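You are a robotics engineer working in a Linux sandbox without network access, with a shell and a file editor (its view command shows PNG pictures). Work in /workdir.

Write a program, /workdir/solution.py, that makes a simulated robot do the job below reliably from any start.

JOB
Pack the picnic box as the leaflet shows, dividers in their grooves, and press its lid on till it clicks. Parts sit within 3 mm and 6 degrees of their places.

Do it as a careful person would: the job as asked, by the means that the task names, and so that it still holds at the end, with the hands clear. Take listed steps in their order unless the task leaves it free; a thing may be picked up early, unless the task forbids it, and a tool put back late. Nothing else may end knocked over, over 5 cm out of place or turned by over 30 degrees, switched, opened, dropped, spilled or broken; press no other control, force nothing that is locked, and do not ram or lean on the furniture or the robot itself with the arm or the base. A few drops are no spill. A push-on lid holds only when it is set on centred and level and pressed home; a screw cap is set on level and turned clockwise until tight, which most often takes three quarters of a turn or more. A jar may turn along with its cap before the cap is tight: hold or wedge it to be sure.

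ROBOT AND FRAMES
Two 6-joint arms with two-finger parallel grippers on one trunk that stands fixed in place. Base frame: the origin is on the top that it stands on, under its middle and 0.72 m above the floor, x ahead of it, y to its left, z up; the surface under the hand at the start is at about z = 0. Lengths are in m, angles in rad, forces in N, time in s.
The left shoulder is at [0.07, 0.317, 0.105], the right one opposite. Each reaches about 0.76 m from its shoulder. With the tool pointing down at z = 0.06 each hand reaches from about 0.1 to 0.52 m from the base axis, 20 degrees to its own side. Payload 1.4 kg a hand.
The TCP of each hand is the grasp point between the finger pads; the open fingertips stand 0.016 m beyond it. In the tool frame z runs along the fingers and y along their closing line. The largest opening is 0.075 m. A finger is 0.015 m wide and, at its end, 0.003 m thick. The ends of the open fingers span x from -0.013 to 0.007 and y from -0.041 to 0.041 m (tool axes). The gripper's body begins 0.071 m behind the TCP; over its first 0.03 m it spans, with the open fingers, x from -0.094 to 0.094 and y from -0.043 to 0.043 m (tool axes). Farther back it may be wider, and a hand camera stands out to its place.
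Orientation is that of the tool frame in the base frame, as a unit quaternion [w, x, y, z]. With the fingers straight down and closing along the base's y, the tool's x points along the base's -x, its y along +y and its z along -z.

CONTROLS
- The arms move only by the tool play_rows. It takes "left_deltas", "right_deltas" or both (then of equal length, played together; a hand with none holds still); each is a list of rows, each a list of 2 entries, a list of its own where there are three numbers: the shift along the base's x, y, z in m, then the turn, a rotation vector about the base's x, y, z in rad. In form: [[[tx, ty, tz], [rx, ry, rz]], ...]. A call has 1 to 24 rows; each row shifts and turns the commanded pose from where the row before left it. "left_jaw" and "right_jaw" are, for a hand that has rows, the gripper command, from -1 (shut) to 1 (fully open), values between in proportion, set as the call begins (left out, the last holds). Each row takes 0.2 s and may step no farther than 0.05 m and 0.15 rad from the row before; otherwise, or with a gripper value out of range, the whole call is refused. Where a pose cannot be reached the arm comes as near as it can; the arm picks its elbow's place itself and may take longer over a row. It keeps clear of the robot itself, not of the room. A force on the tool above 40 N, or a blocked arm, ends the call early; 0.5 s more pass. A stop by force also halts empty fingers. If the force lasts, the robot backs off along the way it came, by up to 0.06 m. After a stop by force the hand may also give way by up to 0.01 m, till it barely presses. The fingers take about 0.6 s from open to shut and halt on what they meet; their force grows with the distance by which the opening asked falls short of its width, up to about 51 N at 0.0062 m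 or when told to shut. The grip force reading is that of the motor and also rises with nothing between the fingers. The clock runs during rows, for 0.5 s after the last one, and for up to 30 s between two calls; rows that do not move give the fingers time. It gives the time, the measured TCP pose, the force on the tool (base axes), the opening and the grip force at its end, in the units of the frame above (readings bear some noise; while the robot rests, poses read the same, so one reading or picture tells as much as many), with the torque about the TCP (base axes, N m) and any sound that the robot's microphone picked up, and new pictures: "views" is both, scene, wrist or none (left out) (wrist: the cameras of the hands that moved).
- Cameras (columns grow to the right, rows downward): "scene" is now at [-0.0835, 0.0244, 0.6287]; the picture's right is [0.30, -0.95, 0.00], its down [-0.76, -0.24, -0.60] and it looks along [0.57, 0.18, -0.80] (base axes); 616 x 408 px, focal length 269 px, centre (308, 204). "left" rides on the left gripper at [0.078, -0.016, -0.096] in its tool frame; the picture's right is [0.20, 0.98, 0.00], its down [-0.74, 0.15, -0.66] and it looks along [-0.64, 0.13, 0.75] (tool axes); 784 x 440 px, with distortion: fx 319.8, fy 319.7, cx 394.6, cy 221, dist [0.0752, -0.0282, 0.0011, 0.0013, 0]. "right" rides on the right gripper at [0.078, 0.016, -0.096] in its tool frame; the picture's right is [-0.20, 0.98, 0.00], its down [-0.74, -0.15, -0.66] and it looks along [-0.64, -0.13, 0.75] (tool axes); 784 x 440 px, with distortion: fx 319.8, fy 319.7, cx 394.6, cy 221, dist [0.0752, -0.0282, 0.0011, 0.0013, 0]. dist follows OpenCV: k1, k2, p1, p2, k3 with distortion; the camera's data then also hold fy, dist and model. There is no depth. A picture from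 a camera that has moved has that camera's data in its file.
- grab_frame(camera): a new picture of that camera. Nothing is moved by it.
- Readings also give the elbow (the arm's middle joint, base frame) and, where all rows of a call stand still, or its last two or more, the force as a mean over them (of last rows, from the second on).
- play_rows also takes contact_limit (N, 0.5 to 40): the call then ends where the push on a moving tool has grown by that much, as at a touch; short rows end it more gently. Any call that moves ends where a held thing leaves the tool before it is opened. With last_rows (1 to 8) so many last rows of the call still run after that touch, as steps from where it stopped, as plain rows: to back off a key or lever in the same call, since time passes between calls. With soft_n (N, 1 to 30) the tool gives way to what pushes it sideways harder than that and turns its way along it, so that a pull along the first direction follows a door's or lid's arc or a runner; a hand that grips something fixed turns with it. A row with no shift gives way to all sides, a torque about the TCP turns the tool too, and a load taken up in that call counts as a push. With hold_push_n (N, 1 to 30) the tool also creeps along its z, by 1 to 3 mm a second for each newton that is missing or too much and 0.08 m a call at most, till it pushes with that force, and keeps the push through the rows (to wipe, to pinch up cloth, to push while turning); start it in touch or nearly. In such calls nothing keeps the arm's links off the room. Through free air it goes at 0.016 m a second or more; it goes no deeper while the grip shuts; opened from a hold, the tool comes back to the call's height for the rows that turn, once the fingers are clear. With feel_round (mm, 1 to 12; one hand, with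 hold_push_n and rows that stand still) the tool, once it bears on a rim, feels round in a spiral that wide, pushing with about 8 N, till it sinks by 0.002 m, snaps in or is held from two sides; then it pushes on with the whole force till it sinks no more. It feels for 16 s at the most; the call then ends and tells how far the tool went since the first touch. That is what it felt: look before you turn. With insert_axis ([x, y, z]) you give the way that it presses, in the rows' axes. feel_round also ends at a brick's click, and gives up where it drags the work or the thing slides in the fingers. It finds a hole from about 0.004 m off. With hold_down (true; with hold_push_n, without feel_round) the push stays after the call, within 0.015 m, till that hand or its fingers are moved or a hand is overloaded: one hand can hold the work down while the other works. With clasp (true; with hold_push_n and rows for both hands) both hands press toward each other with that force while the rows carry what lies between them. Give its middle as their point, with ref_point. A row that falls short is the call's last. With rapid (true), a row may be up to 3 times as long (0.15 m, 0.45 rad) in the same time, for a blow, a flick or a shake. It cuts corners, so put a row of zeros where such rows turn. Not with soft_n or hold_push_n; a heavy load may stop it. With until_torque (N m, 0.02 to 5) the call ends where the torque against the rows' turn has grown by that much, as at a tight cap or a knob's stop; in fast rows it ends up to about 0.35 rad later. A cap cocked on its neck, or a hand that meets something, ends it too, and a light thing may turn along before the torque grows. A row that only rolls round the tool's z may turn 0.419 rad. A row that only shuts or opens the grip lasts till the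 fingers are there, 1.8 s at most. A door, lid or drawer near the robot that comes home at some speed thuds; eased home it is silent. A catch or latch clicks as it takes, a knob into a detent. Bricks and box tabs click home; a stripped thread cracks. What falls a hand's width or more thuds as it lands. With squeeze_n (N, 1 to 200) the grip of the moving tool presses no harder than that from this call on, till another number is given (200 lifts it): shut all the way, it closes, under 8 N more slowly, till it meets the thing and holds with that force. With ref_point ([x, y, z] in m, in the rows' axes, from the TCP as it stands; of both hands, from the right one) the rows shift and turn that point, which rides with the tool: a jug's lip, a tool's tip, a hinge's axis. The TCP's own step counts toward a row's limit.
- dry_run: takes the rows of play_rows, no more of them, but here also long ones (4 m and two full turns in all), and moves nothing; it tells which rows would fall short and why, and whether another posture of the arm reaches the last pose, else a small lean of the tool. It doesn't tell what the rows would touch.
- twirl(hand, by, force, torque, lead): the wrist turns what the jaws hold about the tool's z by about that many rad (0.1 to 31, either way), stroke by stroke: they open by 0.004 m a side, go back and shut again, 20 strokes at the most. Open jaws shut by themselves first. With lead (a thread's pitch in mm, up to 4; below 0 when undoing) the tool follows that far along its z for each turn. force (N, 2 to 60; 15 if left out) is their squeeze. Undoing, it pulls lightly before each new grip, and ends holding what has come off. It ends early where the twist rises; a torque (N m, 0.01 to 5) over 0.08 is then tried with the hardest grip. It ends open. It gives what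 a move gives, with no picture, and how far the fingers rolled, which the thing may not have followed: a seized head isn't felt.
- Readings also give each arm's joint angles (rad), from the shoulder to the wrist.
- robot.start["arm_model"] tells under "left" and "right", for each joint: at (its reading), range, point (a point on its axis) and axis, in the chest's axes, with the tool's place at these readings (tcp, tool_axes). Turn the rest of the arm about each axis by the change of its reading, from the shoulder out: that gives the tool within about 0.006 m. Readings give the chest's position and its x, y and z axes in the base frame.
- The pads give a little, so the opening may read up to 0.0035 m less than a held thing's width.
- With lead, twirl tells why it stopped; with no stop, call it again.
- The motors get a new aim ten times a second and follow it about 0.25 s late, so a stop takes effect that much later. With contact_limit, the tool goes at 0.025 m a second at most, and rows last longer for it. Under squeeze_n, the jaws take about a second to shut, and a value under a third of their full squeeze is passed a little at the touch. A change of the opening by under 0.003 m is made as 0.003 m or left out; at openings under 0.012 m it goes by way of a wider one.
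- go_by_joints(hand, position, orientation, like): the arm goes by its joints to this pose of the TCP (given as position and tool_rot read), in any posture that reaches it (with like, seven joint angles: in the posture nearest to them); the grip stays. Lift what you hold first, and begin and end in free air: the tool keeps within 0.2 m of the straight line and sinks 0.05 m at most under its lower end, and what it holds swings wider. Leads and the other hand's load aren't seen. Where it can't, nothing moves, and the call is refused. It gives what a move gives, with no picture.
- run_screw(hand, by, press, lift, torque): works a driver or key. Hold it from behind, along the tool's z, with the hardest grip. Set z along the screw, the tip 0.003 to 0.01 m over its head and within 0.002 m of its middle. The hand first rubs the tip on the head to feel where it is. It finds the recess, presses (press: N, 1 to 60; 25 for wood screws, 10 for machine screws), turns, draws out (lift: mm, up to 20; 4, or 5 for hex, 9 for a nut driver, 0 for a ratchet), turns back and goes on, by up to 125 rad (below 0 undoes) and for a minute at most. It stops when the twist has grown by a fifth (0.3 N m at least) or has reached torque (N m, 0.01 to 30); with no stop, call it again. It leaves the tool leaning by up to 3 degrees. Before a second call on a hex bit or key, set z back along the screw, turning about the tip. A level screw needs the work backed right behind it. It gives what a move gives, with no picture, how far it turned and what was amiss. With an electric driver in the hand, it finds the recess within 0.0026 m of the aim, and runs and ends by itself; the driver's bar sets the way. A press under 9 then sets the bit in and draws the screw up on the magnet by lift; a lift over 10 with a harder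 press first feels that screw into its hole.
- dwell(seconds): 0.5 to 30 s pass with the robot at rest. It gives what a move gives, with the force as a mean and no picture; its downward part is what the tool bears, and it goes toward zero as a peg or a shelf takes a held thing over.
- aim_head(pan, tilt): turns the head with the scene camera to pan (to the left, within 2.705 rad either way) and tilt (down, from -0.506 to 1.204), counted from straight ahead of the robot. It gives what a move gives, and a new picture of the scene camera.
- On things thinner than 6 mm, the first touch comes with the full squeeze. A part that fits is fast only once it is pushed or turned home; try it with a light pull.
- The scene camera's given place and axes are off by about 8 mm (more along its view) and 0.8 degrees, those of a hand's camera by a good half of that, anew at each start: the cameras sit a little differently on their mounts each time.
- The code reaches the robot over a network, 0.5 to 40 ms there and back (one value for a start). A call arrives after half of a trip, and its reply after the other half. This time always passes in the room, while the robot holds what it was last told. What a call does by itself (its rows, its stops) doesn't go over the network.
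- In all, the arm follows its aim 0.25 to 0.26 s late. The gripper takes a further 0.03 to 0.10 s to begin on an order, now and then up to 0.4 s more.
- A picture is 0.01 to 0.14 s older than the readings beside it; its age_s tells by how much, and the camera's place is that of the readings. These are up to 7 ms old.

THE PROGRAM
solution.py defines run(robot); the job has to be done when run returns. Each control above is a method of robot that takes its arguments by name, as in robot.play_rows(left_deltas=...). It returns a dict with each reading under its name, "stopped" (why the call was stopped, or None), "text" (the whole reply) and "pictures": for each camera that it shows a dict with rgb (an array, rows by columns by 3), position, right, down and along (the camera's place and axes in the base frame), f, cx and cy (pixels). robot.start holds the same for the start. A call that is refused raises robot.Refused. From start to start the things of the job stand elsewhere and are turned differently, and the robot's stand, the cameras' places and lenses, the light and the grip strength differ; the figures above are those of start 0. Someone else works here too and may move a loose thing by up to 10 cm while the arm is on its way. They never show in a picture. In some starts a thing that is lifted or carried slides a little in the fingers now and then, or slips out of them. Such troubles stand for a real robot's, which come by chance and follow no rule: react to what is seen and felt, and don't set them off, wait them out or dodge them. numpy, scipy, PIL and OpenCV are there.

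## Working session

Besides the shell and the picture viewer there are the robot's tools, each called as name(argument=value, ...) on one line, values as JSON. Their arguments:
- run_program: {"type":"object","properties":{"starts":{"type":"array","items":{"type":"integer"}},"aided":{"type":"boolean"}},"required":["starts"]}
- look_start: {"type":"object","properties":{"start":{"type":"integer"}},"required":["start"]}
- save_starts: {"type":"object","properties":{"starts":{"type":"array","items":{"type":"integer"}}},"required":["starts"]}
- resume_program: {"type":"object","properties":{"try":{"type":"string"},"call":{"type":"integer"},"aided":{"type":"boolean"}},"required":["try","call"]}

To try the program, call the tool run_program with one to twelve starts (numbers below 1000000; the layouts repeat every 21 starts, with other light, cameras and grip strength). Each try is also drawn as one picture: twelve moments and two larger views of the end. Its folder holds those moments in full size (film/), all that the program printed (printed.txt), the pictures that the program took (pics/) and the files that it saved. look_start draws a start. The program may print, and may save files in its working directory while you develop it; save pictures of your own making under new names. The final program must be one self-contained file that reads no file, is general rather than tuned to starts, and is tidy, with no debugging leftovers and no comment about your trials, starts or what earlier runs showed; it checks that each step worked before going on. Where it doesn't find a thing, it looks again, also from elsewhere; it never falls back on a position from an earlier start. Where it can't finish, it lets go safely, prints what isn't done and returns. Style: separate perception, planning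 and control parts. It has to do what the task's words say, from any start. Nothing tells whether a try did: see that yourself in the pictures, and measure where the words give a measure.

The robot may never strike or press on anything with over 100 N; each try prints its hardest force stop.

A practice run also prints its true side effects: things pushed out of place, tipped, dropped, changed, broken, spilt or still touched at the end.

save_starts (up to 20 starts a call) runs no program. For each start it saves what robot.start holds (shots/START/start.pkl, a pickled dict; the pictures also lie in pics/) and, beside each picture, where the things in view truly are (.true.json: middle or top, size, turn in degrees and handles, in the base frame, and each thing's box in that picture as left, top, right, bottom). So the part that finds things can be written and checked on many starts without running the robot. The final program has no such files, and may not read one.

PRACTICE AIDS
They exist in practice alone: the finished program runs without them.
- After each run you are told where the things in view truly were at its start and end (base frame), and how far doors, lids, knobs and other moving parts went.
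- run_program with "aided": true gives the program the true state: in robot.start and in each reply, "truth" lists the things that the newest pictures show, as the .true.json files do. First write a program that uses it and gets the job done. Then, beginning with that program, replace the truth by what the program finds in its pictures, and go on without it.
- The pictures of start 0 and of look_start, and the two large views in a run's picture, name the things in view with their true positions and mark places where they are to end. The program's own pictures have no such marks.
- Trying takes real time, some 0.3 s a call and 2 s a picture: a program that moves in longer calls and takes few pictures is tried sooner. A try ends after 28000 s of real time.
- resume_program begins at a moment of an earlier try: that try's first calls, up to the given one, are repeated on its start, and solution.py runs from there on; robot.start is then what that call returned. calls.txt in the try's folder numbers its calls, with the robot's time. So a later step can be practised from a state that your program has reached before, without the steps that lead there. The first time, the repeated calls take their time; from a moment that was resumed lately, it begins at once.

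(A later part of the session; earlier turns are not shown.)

run_program(starts=[84,85,86,87,88,89,90,91,92,93,94,95], aided=true)

```text
start 84: the program ran to its end; ended at 716 s after 523 calls; force stops 0; side effects: none; picture: runs/035_start84/film.png
truly, at the start (base frame, m): seaweed rice roll middle [0.581, 0.628, 0.021], turned -61.0 degrees; long divider middle [0.297, 0.021, 0.026], turned -135.0 degrees; short divider middle [0.269, 0.049, 0.026], turned -135.0 degrees; sauce bottle middle [0.186, 0.083, 0.026], turned 171.0 degrees; seaweed rice roll middle [0.475, 0.709, 0.015], turned 137.0 degrees; seaweed rice roll middle [0.559, 0.523, 0.021], turned -31.0 degrees; seaweed rice roll middle [0.259, 0.474, 0.015], turned 163.0 degrees; fluted cup middle [0.466, 0.401, 0.017], turned 26.0 degrees; rice cake middle [0.087, 0.117, 0.022], turned -107.0 degrees; fluted cup middle [0.293, 0.407, 0.011], turned -159.0 degrees; rice cake middle [0.226, 0.321, 0.016], turned -31.0 degrees; omelette slice middle [0.365, -0.004, 0.019], turned 5.0 degrees; omelette slice middle [0.155, -0.021, 0.01], turned -142.0 degrees; snap lid middle [0.728, 0.484, 0.031], turned -54.0 degrees; flags drawer middle [0.437, -0.414, 0.042], slid to 0.0 (shut 0.0, open 0.22); candles drawer middle [0.437, -0.414, -0.098], slid to 0.0 (shut 0.0, open 0.22)
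truly, at the end (base frame, m): seaweed rice roll middle [0.378, 0.163, 0.025], turned -176.0 degrees; long divider middle [0.405, 0.224, 0.027], turned -135.0 degrees; short divider middle [0.363, 0.244, 0.027], turned 135.0 degrees; sauce bottle middle [0.319, 0.2, 0.03], turned -79.0 degrees; seaweed rice roll middle [0.407, 0.193, 0.025], turned 55.0 degrees; seaweed rice roll middle [0.438, 0.223, 0.025], turned -90.0 degrees; seaweed rice roll middle [0.468, 0.252, 0.025], turned 76.0 degrees; fluted cup middle [0.42, 0.302, 0.021], turned 47.0 degrees; rice cake middle [0.42, 0.302, 0.029], turned -166.0 degrees; fluted cup middle [0.384, 0.265, 0.021], turned -48.0 degrees; rice cake middle [0.384, 0.262, 0.029], turned 18.0 degrees; omelette slice middle [0.337, 0.216, 0.025], turned 45.0 degrees; omelette slice middle [0.352, 0.232, 0.025], turned -135.0 degrees; snap lid middle [0.392, 0.237, 0.051], turned -135.0 degrees; picnic box middle [0.392, 0.237, 0.019], turned -135.0 degrees; picnic lunch kit board middle [0.438, 0.297, 0.009], turned -135.0 degrees
truly, parts that move: flags drawer slides from 0 (shut) to 220 (open) mm: 0 at the start, 0 to 0 on the way, 0 at the end; candles drawer slides from 0 (shut) to 220 (open) mm: 0 at the start, 0 to 0 on the way, 0 at the end
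The box is packed and its lid has clicked home.

start 85: the program ran to its end; ended at 710 s after 502 calls; force stops 0; side effects: none; picture: runs/035_start85/film.png
truly, at the start (base frame, m): seaweed rice roll middle [0.61, 0.596, 0.021], turned 89.0 degrees; long divider middle [0.297, 0.021, 0.026], turned -135.0 degrees; short divider middle [0.269, 0.049, 0.026], turned -135.0 degrees; sauce bottle middle [0.256, 0.08, 0.026], turned -147.0 degrees; seaweed rice roll middle [0.544, 0.695, 0.015], turned 108.0 degrees; seaweed rice roll middle [0.21, 0.397, 0.015], turned -78.0 degrees; seaweed rice roll middle [0.372, 0.492, 0.015], turned 126.0 degrees; fluted cup middle [0.402, 0.414, 0.017], turned -162.0 degrees; fluted cup middle [0.194, 0.203, 0.017], turned -78.0 degrees; rice cake middle [0.038, 0.128, 0.016], turned 38.0 degrees; omelette slice middle [0.179, 0.01, 0.021], turned -56.0 degrees; omelette slice middle [0.114, 0.019, 0.015], turned 149.0 degrees; snap lid middle [0.654, 0.463, 0.031], turned -135.0 degrees; flags drawer middle [0.437, -0.414, 0.042], slid to 0.0 (shut 0.0, open 0.22); candles drawer middle [0.437, -0.414, -0.098], slid to 0.0 (shut 0.0, open 0.22); picnic lunch kit board middle [0.438, 0.297, 0.009], turned -135.0 degrees
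truly, at the end (base frame, m): seaweed rice roll middle [0.407, 0.191, 0.025], turned -61.0 degrees; long divider middle [0.405, 0.222, 0.027], turned 44.0 degrees; short divider middle [0.363, 0.242, 0.027], turned -45.0 degrees; sauce bottle middle [0.317, 0.198, 0.03], turned -54.0 degrees; seaweed rice roll middle [0.377, 0.162, 0.025], turned -160.0 degrees; seaweed rice roll middle [0.466, 0.249, 0.025], turned -121.0 degrees; seaweed rice roll middle [0.437, 0.22, 0.025], turned -86.0 degrees; fluted cup middle [0.42, 0.299, 0.021], turned -111.0 degrees; rice cake middle [0.42, 0.299, 0.029], turned -134.0 degrees; fluted cup middle [0.384, 0.263, 0.021], turned 35.0 degrees; rice cake middle [0.383, 0.264, 0.029], turned -135.0 degrees; omelette slice middle [0.336, 0.215, 0.025], turned 44.0 degrees; omelette slice middle [0.35, 0.23, 0.025], turned -136.0 degrees; snap lid middle [0.392, 0.235, 0.051], turned -135.0 degrees; picnic box middle [0.392, 0.235, 0.019], turned -136.0 degrees; picnic lunch kit board middle [0.438, 0.297, 0.009], turned -135.0 degrees
truly, parts that move: flags drawer slides from 0 (shut) to 220 (open) mm: 0 at the start, 0 to 0 on the way, 0 at the end; candles drawer slides from 0 (shut) to 220 (open) mm: 0 at the start, 0 to 0 on the way, 0 at the end
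The box is packed and its lid has clicked home.

start 86: the program ran to its end; ended at 794 s after 575 calls; force stops 0; side effects: none; picture: runs/035_start86/film.png
truly, at the start (base frame, m): seaweed rice roll middle [0.457, 0.667, 0.015], turned 99.0 degrees; long divider middle [0.297, 0.021, 0.026], turned -135.0 degrees; short divider middle [0.269, 0.049, 0.026], turned -135.0 degrees; sauce bottle middle [0.124, 0.015, 0.02], turned -61.0 degrees; seaweed rice roll middle [0.515, 0.715, 0.015], turned -158.0 degrees; seaweed rice roll middle [0.508, 0.548, 0.021], turned 129.0 degrees; seaweed rice roll middle [0.433, 0.453, 0.021], turned -159.0 degrees; fluted cup middle [0.313, 0.514, 0.011], turned -128.0 degrees; rice cake middle [0.152, 0.342, 0.016], turned -76.0 degrees; fluted cup middle [0.236, 0.396, 0.011], turned -152.0 degrees; rice cake middle [0.066, 0.087, 0.018], turned -122.0 degrees; omelette slice middle [0.331, -0.028, 0.02], turned 7.0 degrees; omelette slice middle [0.174, 0.091, 0.021], turned -33.0 degrees; snap lid middle [0.654, 0.463, 0.031], turned -135.0 degrees; flags drawer middle [0.437, -0.414, 0.042], slid to 0.0 (shut 0.0, open 0.22); candles drawer middle [0.437, -0.414, -0.098], slid to 0.0 (shut 0.0, open 0.22)
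truly, at the end (base frame, m): seaweed rice roll middle [0.407, 0.192, 0.025], turned 87.0 degrees; long divider middle [0.406, 0.223, 0.027], turned -135.0 degrees; short divider middle [0.364, 0.243, 0.027], turned 135.0 degrees; sauce bottle middle [0.318, 0.199, 0.03], turned 107.0 degrees; seaweed rice roll middle [0.379, 0.162, 0.025], turned -39.0 degrees; seaweed rice roll middle [0.439, 0.22, 0.025], turned -101.0 degrees; seaweed rice roll middle [0.467, 0.251, 0.025], turned 142.0 degrees; fluted cup middle [0.421, 0.301, 0.021], turned -114.0 degrees; rice cake middle [0.422, 0.302, 0.029], turned -96.0 degrees; fluted cup middle [0.385, 0.265, 0.021], turned 146.0 degrees; rice cake middle [0.385, 0.264, 0.029], turned -118.0 degrees; omelette slice middle [0.338, 0.216, 0.025], turned 47.0 degrees; omelette slice middle [0.352, 0.232, 0.025], turned -135.0 degrees; snap lid middle [0.393, 0.237, 0.051], turned -135.0 degrees; picnic box middle [0.393, 0.237, 0.019], turned -135.0 degrees; picnic lunch kit board middle [0.438, 0.297, 0.009], turned -135.0 degrees
truly, parts that move: flags drawer slides from 0 (shut) to 220 (open) mm: 0 at the start, 0 to 0 on the way, 0 at the end; candles drawer slides from 0 (shut) to 220 (open) mm: 0 at the start, 0 to 0 on the way, 0 at the end
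Setback with the omelette: stopped in row 4 (left hand): the held thing left the tool; the commanded pose is now the measured one
Setback with the omelette: the arm does not reach there
Setback with the bottle: stopped in row 14 (left hand): the held thing left the tool; the commanded pose is now the measured one
The bottle has slipped out of the fingers.
The box is packed and its lid has clicked home.

start 87: the program ran to its end; ended at 151 s after 108 calls; force stops 0; side effects: picnic long is still touched; picture: runs/035_start87/film.png
truly, at the start (base frame, m): seaweed rice roll middle [0.622, 0.701, 0.018], turned -69.0 degrees; long divider middle [0.297, 0.021, 0.026], turned -135.0 degrees; short divider middle [0.269, 0.049, 0.026], turned -135.0 degrees; sauce bottle middle [0.357, -0.022, 0.02], turned 137.0 degrees; seaweed rice roll middle [0.525, 0.668, 0.015], turned -142.0 degrees; seaweed rice roll middle [0.287, 0.355, 0.021], turned 97.0 degrees; seaweed rice roll middle [0.355, 0.545, 0.015], turned -34.0 degrees; fluted cup middle [0.466, 0.401, 0.017], turned -24.0 degrees; rice cake middle [0.092, 0.132, 0.022], turned 64.0 degrees; fluted cup middle [0.268, 0.282, 0.017], turned 139.0 degrees; rice cake middle [0.168, 0.19, 0.022], turned -139.0 degrees; omelette slice middle [0.218, 0.071, 0.021], turned -150.0 degrees; omelette slice middle [0.302, -0.09, 0.01], turned 130.0 degrees; snap lid middle [0.687, 0.441, 0.031], turned 38.0 degrees; flags drawer middle [0.437, -0.414, 0.042], slid to 0.0 (shut 0.0, open 0.22); candles drawer middle [0.437, -0.414, -0.098], slid to 0.0 (shut 0.0, open 0.22)
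truly, at the end (base frame, m): seaweed rice roll middle [0.623, 0.701, 0.018], turned -69.0 degrees; long divider middle [0.385, 0.259, 0.083], turned 22.0 degrees; short divider middle [0.269, 0.049, 0.026], turned -135.0 degrees; sauce bottle middle [0.357, -0.022, 0.02], turned 137.0 degrees; seaweed rice roll middle [0.525, 0.668, 0.015], turned -142.0 degrees; seaweed rice roll middle [0.287, 0.355, 0.021], turned 97.0 degrees; seaweed rice roll middle [0.355, 0.545, 0.015], turned -34.0 degrees; fluted cup middle [0.466, 0.401, 0.017], turned -24.0 degrees; rice cake middle [0.092, 0.132, 0.022], turned 64.0 degrees; fluted cup middle [0.268, 0.282, 0.017], turned 139.0 degrees; rice cake middle [0.168, 0.19, 0.022], turned -139.0 degrees; omelette slice middle [0.218, 0.071, 0.021], turned -150.0 degrees; omelette slice middle [0.302, -0.09, 0.01], turned 130.0 degrees; snap lid middle [0.687, 0.441, 0.031], turned 39.0 degrees; picnic box middle [0.395, 0.239, 0.019], turned -135.0 degrees; picnic lunch kit board middle [0.438, 0.297, 0.009], turned -135.0 degrees
truly, parts that move: flags drawer slides from 0 (shut) to 220 (open) mm: 0 at the start, 0 to 0 on the way, 0 at the end; candles drawer slides from 0 (shut) to 220 (open) mm: 0 at the start, 0 to 0 on the way, 0 at the end
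Setback with the long divider: the box is not where it was
Setback with the long divider: the box is not where it was
Setback with the long divider: the box is not where it was
Setback with the long divider: the box is not where it was
Setback with the long divider: the box is not where it was
Setback with the long divider: the box is not where it was
Setback with the long divider: the box is not where it was
Setback with the long divider: the box is not where it was
Setback with the long divider: the box is not where it was
ABORT

start 88: the program ran to its end; ended at 793 s after 538 calls; force stops 0; side effects: none; picture: runs/035_start88/film.png
truly, at the start (base frame, m): seaweed rice roll middle [0.471, 0.632, 0.015], turned 173.0 degrees; long divider middle [0.297, 0.021, 0.026], turned -135.0 degrees; short divider middle [0.269, 0.049, 0.026], turned -135.0 degrees; sauce bottle middle [0.145, -0.015, 0.01], turned 130.0 degrees; seaweed rice roll middle [0.612, 0.682, 0.021], turned 57.0 degrees; seaweed rice roll middle [0.541, 0.534, 0.021], turned -135.0 degrees; seaweed rice roll middle [0.266, 0.481, 0.015], turned -107.0 degrees; fluted cup middle [0.358, 0.423, 0.017], turned -167.0 degrees; rice cake middle [0.165, 0.349, 0.016], turned 100.0 degrees; fluted cup middle [0.243, 0.391, 0.011], turned 67.0 degrees; rice cake middle [0.103, 0.161, 0.022], turned 174.0 degrees; omelette slice middle [0.26, 0.168, 0.021], turned -27.0 degrees; omelette slice middle [0.328, -0.032, 0.02], turned -142.0 degrees; snap lid middle [0.704, 0.487, 0.031], turned 144.0 degrees; flags drawer middle [0.437, -0.414, 0.042], slid to 0.0 (shut 0.0, open 0.22); candles drawer middle [0.437, -0.414, -0.098], slid to 0.0 (shut 0.0, open 0.22)
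truly, at the end (base frame, m): seaweed rice roll middle [0.438, 0.221, 0.025], turned 163.0 degrees; long divider middle [0.406, 0.223, 0.027], turned -135.0 degrees; short divider middle [0.364, 0.243, 0.027], turned 135.0 degrees; sauce bottle middle [0.319, 0.199, 0.03], turned -128.0 degrees; seaweed rice roll middle [0.378, 0.163, 0.025], turned -54.0 degrees; seaweed rice roll middle [0.409, 0.191, 0.025], turned -7.0 degrees; seaweed rice roll middle [0.468, 0.251, 0.025], turned -125.0 degrees; fluted cup middle [0.42, 0.3, 0.021], turned -49.0 degrees; rice cake middle [0.421, 0.3, 0.029], turned 72.0 degrees; fluted cup middle [0.385, 0.264, 0.021], turned -16.0 degrees; rice cake middle [0.384, 0.264, 0.029], turned 33.0 degrees; omelette slice middle [0.352, 0.232, 0.025], turned -135.0 degrees; omelette slice middle [0.337, 0.218, 0.025], turned 44.0 degrees; snap lid middle [0.393, 0.237, 0.051], turned -135.0 degrees; picnic box middle [0.393, 0.237, 0.019], turned -135.0 degrees; picnic lunch kit board middle [0.438, 0.297, 0.009], turned -135.0 degrees
truly, parts that move: flags drawer slides from 0 (shut) to 220 (open) mm: 0 at the start, 0 to 0 on the way, 0 at the end; candles drawer slides from 0 (shut) to 220 (open) mm: 0 at the start, 0 to 0 on the way, 0 at the end
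Setback with the pink cake: the pink cake is not where it was
Setback with the omelette: the hand does not get where it should
The box is packed and its lid has clicked home.

start 89: the program ran to its end; ended at 686 s after 476 calls; force stops 0; side effects: none; picture: runs/035_start89/film.png
truly, at the start (base frame, m): seaweed rice roll middle [0.221, 0.355, 0.021], turned 28.0 degrees; long divider middle [0.445, -0.325, 0.026], turned -90.0 degrees; short divider middle [0.405, -0.325, 0.026], turned -90.0 degrees; sauce bottle middle [0.498, -0.394, 0.026], turned -116.0 degrees; seaweed rice roll middle [0.184, 0.224, 0.018], turned 80.0 degrees; seaweed rice roll middle [0.255, 0.21, 0.021], turned -90.0 degrees; seaweed rice roll middle [0.141, 0.006, 0.015], turned -156.0 degrees; fluted cup middle [0.092, 0.073, 0.011], turned 175.0 degrees; rice cake middle [0.214, -0.232, 0.022], turned -10.0 degrees; fluted cup middle [0.105, -0.114, 0.011], turned -135.0 degrees; rice cake middle [0.219, -0.304, 0.022], turned -40.0 degrees; omelette slice middle [0.331, -0.309, 0.021], turned 21.0 degrees; omelette slice middle [0.315, -0.445, 0.018], turned 162.0 degrees; snap lid middle [0.385, 0.24, 0.031], turned -90.0 degrees; picnic box middle [0.36, -0.102, 0.019], turned -90.0 degrees; picnic lunch kit board middle [0.35, -0.03, 0.009], turned -90.0 degrees
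truly, at the end (base frame, m): seaweed rice roll middle [0.402, -0.174, 0.025], turned 49.0 degrees; long divider middle [0.379, -0.112, 0.027], turned 89.0 degrees; short divider middle [0.334, -0.126, 0.027], turned 0.0 degrees; sauce bottle middle [0.334, -0.19, 0.03], turned -10.0 degrees; seaweed rice roll middle [0.402, -0.049, 0.025], turned -166.0 degrees; seaweed rice roll middle [0.403, -0.089, 0.025], turned -129.0 degrees; seaweed rice roll middle [0.401, -0.133, 0.025], turned 3.0 degrees; fluted cup middle [0.336, -0.046, 0.021], turned 156.0 degrees; rice cake middle [0.336, -0.047, 0.029], turned 115.0 degrees; fluted cup middle [0.335, -0.098, 0.021], turned -123.0 degrees; rice cake middle [0.335, -0.099, 0.029], turned 98.0 degrees; omelette slice middle [0.334, -0.143, 0.025], turned -91.0 degrees; omelette slice middle [0.335, -0.164, 0.025], turned -91.0 degrees; snap lid middle [0.36, -0.111, 0.051], turned -91.0 degrees; teal class t-shirt middle [0.303, 0.534, 0.032], its own corners (two of the hem, then the upper outer ends) [[0.224, 0.53, 0.001], [0.296, 0.538, 0.001], [0.352, 0.436, 0.001], [0.248, 0.611, 0.001]], the middle of its top edge [0.387, 0.512, 0.005], 21% lying open; picnic box middle [0.36, -0.111, 0.019], turned -91.0 degrees
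The box is packed and its lid has clicked home.

start 90: the program crashed; ended at 289 s after 211 calls; force stops 0; side effects: none; picture: runs/035_start90/film.png
truly, at the start (base frame, m): seaweed rice roll middle [0.535, 0.62, 0.019], turned 166.0 degrees; long divider middle [0.297, 0.021, 0.026], turned -135.0 degrees; short divider middle [0.269, 0.049, 0.026], turned -135.0 degrees; sauce bottle middle [0.198, 0.041, 0.026], turned -72.0 degrees; seaweed rice roll middle [0.569, 0.74, 0.015], turned 125.0 degrees; seaweed rice roll middle [0.541, 0.534, 0.021], turned -135.0 degrees; seaweed rice roll middle [0.368, 0.587, 0.015], turned 153.0 degrees; fluted cup middle [0.456, 0.414, 0.017], turned 22.0 degrees; rice cake middle [0.296, 0.303, 0.022], turned -9.0 degrees; fluted cup middle [0.242, 0.385, 0.011], turned 114.0 degrees; rice cake middle [0.136, 0.078, 0.022], turned 153.0 degrees; omelette slice middle [0.242, 0.171, 0.021], turned -19.0 degrees; omelette slice middle [0.152, 0.004, 0.019], turned -179.0 degrees; snap lid middle [0.654, 0.463, 0.031], turned -135.0 degrees; flags drawer middle [0.437, -0.414, 0.042], slid to 0.0 (shut 0.0, open 0.22); cupcake middle [0.532, -0.409, 0.192]
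truly, at the end (base frame, m): seaweed rice roll middle [0.44, 0.222, 0.025], turned -160.0 degrees; long divider middle [0.407, 0.226, 0.027], turned -135.0 degrees; short divider middle [0.365, 0.246, 0.027], turned 135.0 degrees; sauce bottle middle [0.198, 0.041, 0.026], turned -72.0 degrees; seaweed rice roll middle [0.409, 0.194, 0.025], turned 43.0 degrees; seaweed rice roll middle [0.467, 0.254, 0.025], turned 156.0 degrees; seaweed rice roll middle [0.368, 0.587, 0.015], turned 153.0 degrees; fluted cup middle [0.456, 0.414, 0.017], turned 22.0 degrees; rice cake middle [0.296, 0.303, 0.022], turned -9.0 degrees; fluted cup middle [0.242, 0.385, 0.011], turned 114.0 degrees; rice cake middle [0.136, 0.078, 0.022], turned 153.0 degrees; omelette slice middle [0.242, 0.171, 0.021], turned -19.0 degrees; omelette slice middle [0.152, 0.004, 0.019], turned -179.0 degrees; snap lid middle [0.654, 0.463, 0.031], turned -135.0 degrees; picnic lunch kit board middle [0.438, 0.297, 0.009], turned -135.0 degrees; picnic box middle [0.393, 0.239, 0.019], turned -135.0 degrees
truly, parts that move: flags drawer slides from 0 (shut) to 220 (open) mm: 0 at the start, 0 to 0 on the way, 0 at the end
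Traceback (most recent call last):
  File "solution.py", line 3, in run
    def run(robot): rec.run(robot)
                    ~~~~~~~^^^^^^^
  File "/workdir/rec.py", line 80, in run
    else: M.run(rec)
          ~~~~~^^^^^
  File "/workdir/main.py", line 2365, in run
    Packer(robot).run()
    ~~~~~~~~~~~~~~~~~^^
  File "/workdir/main.py", line 1968, in run
    self.finish()
    ~~~~~~~~~~~^^
  File "/workdir/main.py", line 1975, in finish
    self.advance(thing)
    ~~~~~~~~~~~~^^^^^^^
  File "/workdir/main.py", line 2006, in advance
    self.locate(thing)
    ~~~~~~~~~~~^^^^^^^
  File "/workdir/main.py", line 2132, in locate
    self.inspect(thing.middle, np.zeros(3) if thing.kind.small and not axis else thing.pose[:3, axis])
                 ^^^^^^^^^^^^
  File "/workdir/main.py", line 706, in middle
    return (self.pose @ shift(*self.kind.middle))[:3, 3]
            ^^^^^^^^^
  File "/workdir/main.py", line 673, in pose
    return self.parent.pose @ self.local if self.parent else self.local
                                                             ^^^^^^^^^^
  File "/workdir/main.py", line 669, in local
    return self.base @ twisted(self.belief.mean[self.slot])
           ~~~~~~~~~~^~~~~~~~~~~~~~~~~~~~~~~~~~~~~~~~~~~~~~
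ValueError: matmul: Input operand 0 does not have enough dimensions (has 0, gufunc core with signature (n?,k),(k,m?)->(n?,m?) requires 1)

start 91: the program ran to its end; ended at 668 s after 514 calls; force stops 0; side effects: none; picture: runs/035_start91/film.png
truly, at the start (base frame, m): seaweed rice roll middle [0.558, 0.562, 0.021], turned -145.0 degrees; long divider middle [0.297, 0.021, 0.026], turned -135.0 degrees; short divider middle [0.269, 0.049, 0.026], turned -135.0 degrees; sauce bottle middle [0.19, 0.052, 0.026], turned 36.0 degrees; seaweed rice roll middle [0.571, 0.706, 0.015], turned 57.0 degrees; seaweed rice roll middle [0.48, 0.596, 0.015], turned -46.0 degrees; seaweed rice roll middle [0.498, 0.464, 0.021], turned 176.0 degrees; fluted cup middle [0.368, 0.416, 0.017], turned -28.0 degrees; rice cake middle [0.298, 0.364, 0.022], turned -118.0 degrees; fluted cup middle [0.105, 0.15, 0.017], turned 77.0 degrees; rice cake middle [0.164, 0.375, 0.016], turned 145.0 degrees; omelette slice middle [0.249, 0.102, 0.021], turned 78.0 degrees; omelette slice middle [0.352, 0.011, 0.021], turned -116.0 degrees; snap lid middle [0.684, 0.481, 0.031], turned -33.0 degrees; flags drawer middle [0.437, -0.414, 0.042], slid to 0.0 (shut 0.0, open 0.22); candles drawer middle [0.437, -0.414, -0.098], slid to 0.0 (shut 0.0, open 0.22)
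truly, at the end (base frame, m): seaweed rice roll middle [0.408, 0.192, 0.025], turned 156.0 degrees; long divider middle [0.406, 0.223, 0.027], turned -135.0 degrees; short divider middle [0.364, 0.243, 0.027], turned 135.0 degrees; sauce bottle middle [0.319, 0.198, 0.03], turned 166.0 degrees; seaweed rice roll middle [0.378, 0.163, 0.025], turned -18.0 degrees; seaweed rice roll middle [0.438, 0.222, 0.025], turned -53.0 degrees; seaweed rice roll middle [0.467, 0.251, 0.025], turned 105.0 degrees; fluted cup middle [0.421, 0.3, 0.021], turned 96.0 degrees; rice cake middle [0.421, 0.301, 0.029], turned -176.0 degrees; fluted cup middle [0.384, 0.264, 0.021], turned -114.0 degrees; rice cake middle [0.385, 0.265, 0.029], turned 52.0 degrees; omelette slice middle [0.352, 0.231, 0.025], turned 46.0 degrees; omelette slice middle [0.336, 0.217, 0.025], turned 46.0 degrees; snap lid middle [0.393, 0.237, 0.051], turned 45.0 degrees; picnic box middle [0.393, 0.237, 0.019], turned -135.0 degrees; picnic lunch kit board middle [0.438, 0.297, 0.009], turned -135.0 degrees
truly, parts that move: flags drawer slides from 0 (shut) to 220 (open) mm: 0 at the start, 0 to 0 on the way, 0 at the end; candles drawer slides from 0 (shut) to 220 (open) mm: 0 at the start, 0 to 0 on the way, 0 at the end
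Setback with the omelette: stopped in row 2 (left hand): the held thing left the tool; the commanded pose is now the measured one
Setback with the lid: the hand does not get where it should
Setback with the lid: stopped in row 6 (left hand): the held thing left the tool; the commanded pose is now the measured one
The lid has slipped out of the fingers.
The box is packed and its lid has clicked home.

start 92: the program ran to its end; ended at 767 s after 577 calls; force stops 0; side effects: none; picture: runs/035_start92/film.png
truly, at the start (base frame, m): seaweed rice roll middle [0.644, 0.65, 0.021], turned 40.0 degrees; long divider middle [0.297, 0.021, 0.026], turned -135.0 degrees; short divider middle [0.269, 0.049, 0.026], turned -135.0 degrees; sauce bottle middle [0.176, 0.052, 0.026], turned 93.0 degrees; seaweed rice roll middle [0.604, 0.694, 0.018], turned -53.0 degrees; seaweed rice roll middle [0.436, 0.649, 0.015], turned 46.0 degrees; seaweed rice roll middle [0.426, 0.442, 0.021], turned 161.0 degrees; fluted cup middle [0.341, 0.409, 0.017], turned -72.0 degrees; fluted cup middle [0.253, 0.308, 0.017], turned 43.0 degrees; rice cake middle [0.086, 0.097, 0.022], turned -142.0 degrees; omelette slice middle [0.36, 0.023, 0.021], turned 52.0 degrees; omelette slice middle [0.31, -0.054, 0.019], turned -68.0 degrees; snap lid middle [0.721, 0.489, 0.031], turned 42.0 degrees; flags drawer middle [0.437, -0.414, 0.042], slid to 0.0 (shut 0.0, open 0.22); cupcake middle [0.532, -0.409, 0.192]; candles drawer middle [0.437, -0.414, -0.098], slid to 0.0 (shut 0.0, open 0.22)
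truly, at the end (base frame, m): seaweed rice roll middle [0.409, 0.194, 0.025], turned -27.0 degrees; long divider middle [0.407, 0.225, 0.027], turned -135.0 degrees; short divider middle [0.365, 0.245, 0.027], turned 135.0 degrees; sauce bottle middle [0.318, 0.2, 0.03], turned -129.0 degrees; seaweed rice roll middle [0.379, 0.165, 0.025], turned -121.0 degrees; seaweed rice roll middle [0.439, 0.222, 0.025], turned 38.0 degrees; seaweed rice roll middle [0.468, 0.252, 0.025], turned 95.0 degrees; fluted cup middle [0.421, 0.301, 0.021], turned 48.0 degrees; rice cake middle [0.421, 0.302, 0.029], turned 135.0 degrees; fluted cup middle [0.386, 0.266, 0.021], turned 41.0 degrees; rice cake middle [0.385, 0.267, 0.029], turned -174.0 degrees; omelette slice middle [0.337, 0.217, 0.025], turned -135.0 degrees; omelette slice middle [0.351, 0.233, 0.025], turned 45.0 degrees; snap lid middle [0.394, 0.238, 0.051], turned 45.0 degrees; picnic box middle [0.394, 0.238, 0.019], turned -135.0 degrees; picnic lunch kit board middle [0.438, 0.297, 0.009], turned -135.0 degrees
truly, parts that move: flags drawer slides from 0 (shut) to 220 (open) mm: 0 at the start, 0 to 0 on the way, 0 at the end; candles drawer slides from 0 (shut) to 220 (open) mm: 0 at the start, 0 to 0 on the way, 0 at the end
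The box is packed and its lid has clicked home.

start 93: the program ran to its end; ended at 598 s after 403 calls; force stops 0; side effects: none; picture: runs/035_start93/film.png
truly, at the start (base frame, m): seaweed rice roll middle [0.617, 0.641, 0.021], turned 11.0 degrees; long divider middle [0.297, 0.021, 0.026], turned -135.0 degrees; short divider middle [0.269, 0.049, 0.026], turned -135.0 degrees; sauce bottle middle [0.31, -0.079, 0.01], turned -134.0 degrees; seaweed rice roll middle [0.559, 0.578, 0.021], turned 59.0 degrees; seaweed rice roll middle [0.247, 0.399, 0.015], turned -179.0 degrees; seaweed rice roll middle [0.429, 0.617, 0.015], turned -178.0 degrees; fluted cup middle [0.377, 0.473, 0.014], turned -139.0 degrees; rice cake middle [0.074, 0.055, 0.014], turned -38.0 degrees; fluted cup middle [0.205, 0.33, 0.011], turned -27.0 degrees; rice cake middle [0.245, 0.239, 0.022], turned -75.0 degrees; omelette slice middle [0.161, 0.088, 0.021], turned -157.0 degrees; omelette slice middle [0.367, -0.012, 0.018], turned -126.0 degrees; snap lid middle [0.709, 0.464, 0.031], turned 49.0 degrees; flags drawer middle [0.437, -0.414, 0.042], slid to 0.0 (shut 0.0, open 0.22); candles drawer middle [0.437, -0.414, -0.098], slid to 0.0 (shut 0.0, open 0.22)
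truly, at the end (base frame, m): seaweed rice roll middle [0.408, 0.193, 0.025], turned 103.0 degrees; long divider middle [0.406, 0.225, 0.027], turned -135.0 degrees; short divider middle [0.364, 0.245, 0.027], turned 135.0 degrees; sauce bottle middle [0.31, -0.079, 0.01], turned -134.0 degrees; seaweed rice roll middle [0.438, 0.224, 0.025], turned -9.0 degrees; seaweed rice roll middle [0.379, 0.164, 0.025], turned 105.0 degrees; seaweed rice roll middle [0.467, 0.254, 0.025], turned 102.0 degrees; fluted cup middle [0.421, 0.302, 0.021], turned 131.0 degrees; rice cake middle [0.074, 0.055, 0.014], turned -38.0 degrees; fluted cup middle [0.386, 0.267, 0.021], turned 63.0 degrees; omelette slice middle [0.161, 0.088, 0.021], turned -157.0 degrees; omelette slice middle [0.368, -0.013, 0.018], turned -126.0 degrees; snap lid middle [0.71, 0.464, 0.031], turned 49.0 degrees; cupcake middle [0.532, -0.409, 0.192]; flags drawer middle [0.437, -0.414, 0.042], slid to 0.0 (shut 0.0, open 0.22); cake plate middle [0.556, -0.433, 0.176], turned -45.0 degrees
truly, parts that move: flags drawer slides from 0 (shut) to 220 (open) mm: 0 at the start, 0 to 0 on the way, 0 at the end; candles drawer slides from 0 (shut) to 220 (open) mm: 0 at the start, 0 to 0 on the way, 0 at the end
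Setback with the roll: the roll is not where it was
Setback with the pink cake: no grip reaches it
Setback with the pink cake: no grip reaches it
Setback with the pink cake: no grip reaches it
Setback with the pink cake: no grip reaches it
Setback with the pink cake: no grip reaches it
Setback with the pink cake: no grip reaches it
Setback with the pink cake: no grip reaches it
Setback with the pink cake: no grip reaches it
ABORT

start 94: the program ran to its end; ended at 630 s after 457 calls; force stops 0; side effects: none; picture: runs/035_start94/film.png
truly, at the start (base frame, m): seaweed rice roll middle [0.208, 0.358, 0.021], turned -87.0 degrees; long divider middle [0.445, -0.325, 0.026], turned -90.0 degrees; short divider middle [0.405, -0.325, 0.026], turned -90.0 degrees; sauce bottle middle [0.373, -0.33, 0.026], turned 13.0 degrees; seaweed rice roll middle [0.333, 0.386, 0.018], turned 147.0 degrees; seaweed rice roll middle [0.229, 0.207, 0.021], turned 67.0 degrees; seaweed rice roll middle [0.232, 0.145, 0.021], turned -179.0 degrees; fluted cup middle [0.114, -0.012, 0.011], turned -86.0 degrees; rice cake middle [0.184, -0.192, 0.016], turned 41.0 degrees; fluted cup middle [0.152, -0.095, 0.011], turned 103.0 degrees; omelette slice middle [0.301, -0.264, 0.021], turned -52.0 degrees; omelette slice middle [0.315, -0.325, 0.021], turned -90.0 degrees; snap lid middle [0.385, 0.24, 0.031], turned -90.0 degrees; picnic box middle [0.36, -0.102, 0.019], turned -90.0 degrees; picnic lunch kit board middle [0.35, -0.03, 0.009], turned -90.0 degrees; teal class t-shirt middle [0.303, 0.534, 0.032], its own corners (two of the hem, then the upper outer ends) [[0.224, 0.53, 0.001], [0.296, 0.538, 0.001], [0.352, 0.436, 0.001], [0.248, 0.611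, 0.001]], the middle of its top edge [0.387, 0.512, 0.005], 21% lying open
truly, at the end (base frame, m): seaweed rice roll middle [0.401, -0.041, 0.025], turned -67.0 degrees; long divider middle [0.378, -0.105, 0.027], turned -90.0 degrees; short divider middle [0.334, -0.12, 0.027], turned -180.0 degrees; sauce bottle middle [0.333, -0.183, 0.03], turned 149.0 degrees; seaweed rice roll middle [0.403, -0.168, 0.025], turned 7.0 degrees; seaweed rice roll middle [0.4, -0.084, 0.025], turned 6.0 degrees; seaweed rice roll middle [0.402, -0.126, 0.025], turned 180.0 degrees; fluted cup middle [0.334, -0.04, 0.021], turned -31.0 degrees; rice cake middle [0.334, -0.04, 0.029], turned -26.0 degrees; fluted cup middle [0.335, -0.09, 0.021], turned 116.0 degrees; rice cake middle [0.335, -0.092, 0.029], turned -55.0 degrees; omelette slice middle [0.334, -0.138, 0.025], turned -90.0 degrees; omelette slice middle [0.334, -0.159, 0.025], turned -90.0 degrees; snap lid middle [0.359, -0.104, 0.051], turned -90.0 degrees; teal class t-shirt middle [0.303, 0.534, 0.032], its own corners (two of the hem, then the upper outer ends) [[0.224, 0.53, 0.001], [0.296, 0.538, 0.001], [0.352, 0.436, 0.001], [0.248, 0.611, 0.001]], the middle of its top edge [0.387, 0.512, 0.005], 21% lying open; picnic box middle [0.359, -0.104, 0.019], turned -90.0 degrees
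Setback with the bottle: stopped in row 12 (right hand): the held thing left the tool; the commanded pose is now the measured one
The bottle has slipped out of the fingers.
The box is packed and its lid has clicked home.

start 95: the program ran to its end; ended at 690 s after 489 calls; force stops 0; side effects: none; picture: runs/035_start95/film.png
truly, at the start (base frame, m): seaweed rice roll middle [0.648, 0.646, 0.021], turned -109.0 degrees; long divider middle [0.297, 0.021, 0.026], turned -135.0 degrees; short divider middle [0.269, 0.049, 0.026], turned -135.0 degrees; sauce bottle middle [0.239, 0.064, 0.026], turned 7.0 degrees; seaweed rice roll middle [0.549, 0.663, 0.015], turned -79.0 degrees; seaweed rice roll middle [0.554, 0.515, 0.021], turned -37.0 degrees; seaweed rice roll middle [0.412, 0.406, 0.021], turned -139.0 degrees; fluted cup middle [0.257, 0.483, 0.011], turned 107.0 degrees; rice cake middle [0.142, 0.237, 0.016], turned 121.0 degrees; fluted cup middle [0.222, 0.311, 0.015], turned -35.0 degrees; rice cake middle [0.103, 0.129, 0.022], turned -136.0 degrees; omelette slice middle [0.222, 0.148, 0.021], turned 73.0 degrees; omelette slice middle [0.18, 0.009, 0.021], turned 158.0 degrees; snap lid middle [0.679, 0.45, 0.031], turned -123.0 degrees; flags drawer middle [0.437, -0.414, 0.042], slid to 0.0 (shut 0.0, open 0.22); candles drawer middle [0.437, -0.414, -0.098], slid to 0.0 (shut 0.0, open 0.22)
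truly, at the end (base frame, m): seaweed rice roll middle [0.38, 0.166, 0.025], turned 145.0 degrees; long divider middle [0.408, 0.226, 0.027], turned -135.0 degrees; short divider middle [0.366, 0.246, 0.027], turned 135.0 degrees; sauce bottle middle [0.321, 0.201, 0.03], turned 98.0 degrees; seaweed rice roll middle [0.41, 0.195, 0.025], turned 165.0 degrees; seaweed rice roll middle [0.439, 0.224, 0.025], turned 93.0 degrees; seaweed rice roll middle [0.468, 0.254, 0.025], turned 172.0 degrees; fluted cup middle [0.423, 0.303, 0.021], turned 6.0 degrees; rice cake middle [0.422, 0.303, 0.029], turned -158.0 degrees; fluted cup middle [0.386, 0.267, 0.021], turned -114.0 degrees; rice cake middle [0.386, 0.267, 0.029], turned -164.0 degrees; omelette slice middle [0.355, 0.234, 0.025], turned -133.0 degrees; omelette slice middle [0.339, 0.218, 0.025], turned -136.0 degrees; snap lid middle [0.395, 0.239, 0.051], turned -135.0 degrees; picnic box middle [0.395, 0.239, 0.019], turned -135.0 degrees; picnic lunch kit board middle [0.438, 0.297, 0.009], turned -135.0 degrees
truly, parts that move: flags drawer slides from 0 (shut) to 220 (open) mm: 0 at the start, 0 to 0 on the way, 0 at the end; candles drawer slides from 0 (shut) to 220 (open) mm: 0 at the start, 0 to 0 on the way, 0 at the end
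The box is packed and its lid has clicked home.
```

```bash
cd /workdir && python3 fin.py 35; python3 lg.py 35.87 | head -60
```

```text
84 LD(-0.0 -0.6) SD(-0.4 -1.0) ro(-1.3 -0.4) ro(-1.6 -1.1) ro(-0.5 -1.8) ro(-0.8 -1.1) cu(-1.8 -1.2) cu(-1.1 -0.5) ca(-1.8 -1.2 z14) ca(1.0 1.7 z14) om(-0.5 0.3) om(-0.5 1.0) bo(-1.7 -0.5)
85 LD(-0.3 -0.6) SD(-0.0 -0.7) ro(0.0 -2.2) ro(-1.0 -1.5) ro(-1.2 -1.4) ro(-1.5 -1.4) cu(-0.6 -1.6) cu(-0.7 -0.7) ca(-0.6 -1.6 z14) ca(-0.7 -2.1 z14) om(1.4 -0.6) om(-0.0 0.5) bo(0.2 -0.5)
86 LD(0.7 0.1) SD(0.3 -0.2) ro(0.8 -1.1) ro(0.5 1.0) ro(0.9 -1.8) ro(-0.1 -0.4) cu(-1.1 -0.5) cu(-1.1 -0.5) ca(-2.5 -0.5 z14) ca(-0.4 0.3 z14) om(0.2 -0.5) om(-0.5 1.0 y2) bo(0.4 -1.2)
87 
88 LD(0.7 0.1) SD(0.3 -0.2) ro(0.1 -0.4) ro(0.5 -0.4) ro(0.2 0.3) ro(-0.1 -1.8) cu(0.4 -0.5) cu(-0.4 0.3) ca(-0.3 0.3 z14) ca(0.3 -0.5 z14) om(0.2 -0.5) om(-1.2 -1.2) bo(-0.3 -0.5)
89 LD(0.7 0.0) SD(-0.5 -1.2) ro(0.3 -2.6) ro(-1.7 -0.9) ro(0.3 -2.1) ro(-0.7 -0.4) cu(-0.6 -0.1) cu(0.4 -0.2) ca(0.4 -0.1 z14) ca(1.4 -0.2 z14) om(0.1 -0.4) om(-0.8 0.9) bo(-0.1 0.4)
90 LD(-0.7 0.1) SD(-1.2 -0.2) ro(0.1 -1.8) ro(-0.2 1.8) ro(-0.5 -0.4)
91 LD(0.7 0.1) SD(0.3 -0.2) ro(0.8 -1.1) ro(-0.2 -1.1) ro(0.2 -1.1) ro(-0.1 -1.8) cu(-0.3 0.3) cu(0.3 -0.5) ca(-1.1 -0.5 z14) ca(-1.1 -0.5 z14) om(0.9 0.3) om(0.2 -1.2) bo(0.4 0.3)
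92 LD(0.0 -0.6) SD(-0.4 -1.0) ro(0.8 -1.1) ro(0.5 -0.4) ro(-0.5 -1.8) ro(-0.8 -2.5) cu(0.4 -0.5) cu(-1.1 -0.5) ca(-0.3 -1.2 z14) ca(-1.1 -1.9 z14) om(1.6 -1.9) om(1.0 -0.5) bo(1.1 -1.9)
93 LD(0.7 0.1) SD(0.3 -0.2) ro(0.1 -1.8) ro(-0.2 -1.1) ro(0.9 -0.4) ro(-0.1 -0.4) cu(-0.3 0.3) cu(-1.8 0.3)
94 LD(1.0 0.0) SD(0.0 -0.5) ro(0.0 -1.5) ro(1.0 -2.5) ro(1.0 -0.5) ro(1.0 0.5) cu(0.0 0.0) cu(-1.0 1.0) ca(0.0 0.0 z14) ca(1.0 1.0 z14) om(1.7 0.0) om(0.8 0.0) bo(-0.5 -1.0)
95 LD(0.0 -0.6) SD(-0.4 -1.0) ro(0.8 -2.5) ro(0.5 -1.8) ro(-0.5 -1.8) ro(-0.8 -2.5) cu(-1.1 -0.5) cu(-0.4 -1.2) ca(-0.3 -1.2 z14) ca(-0.4 -1.2 z14) om(-0.5 0.3 y2) om(0.2 0.3) bo(-0.3 -0.5)
## 87 | 0 box  | 6 LD l10° !the box is not where it was | 33 LD !the box is not where it was+++++++ | 108 LD
```

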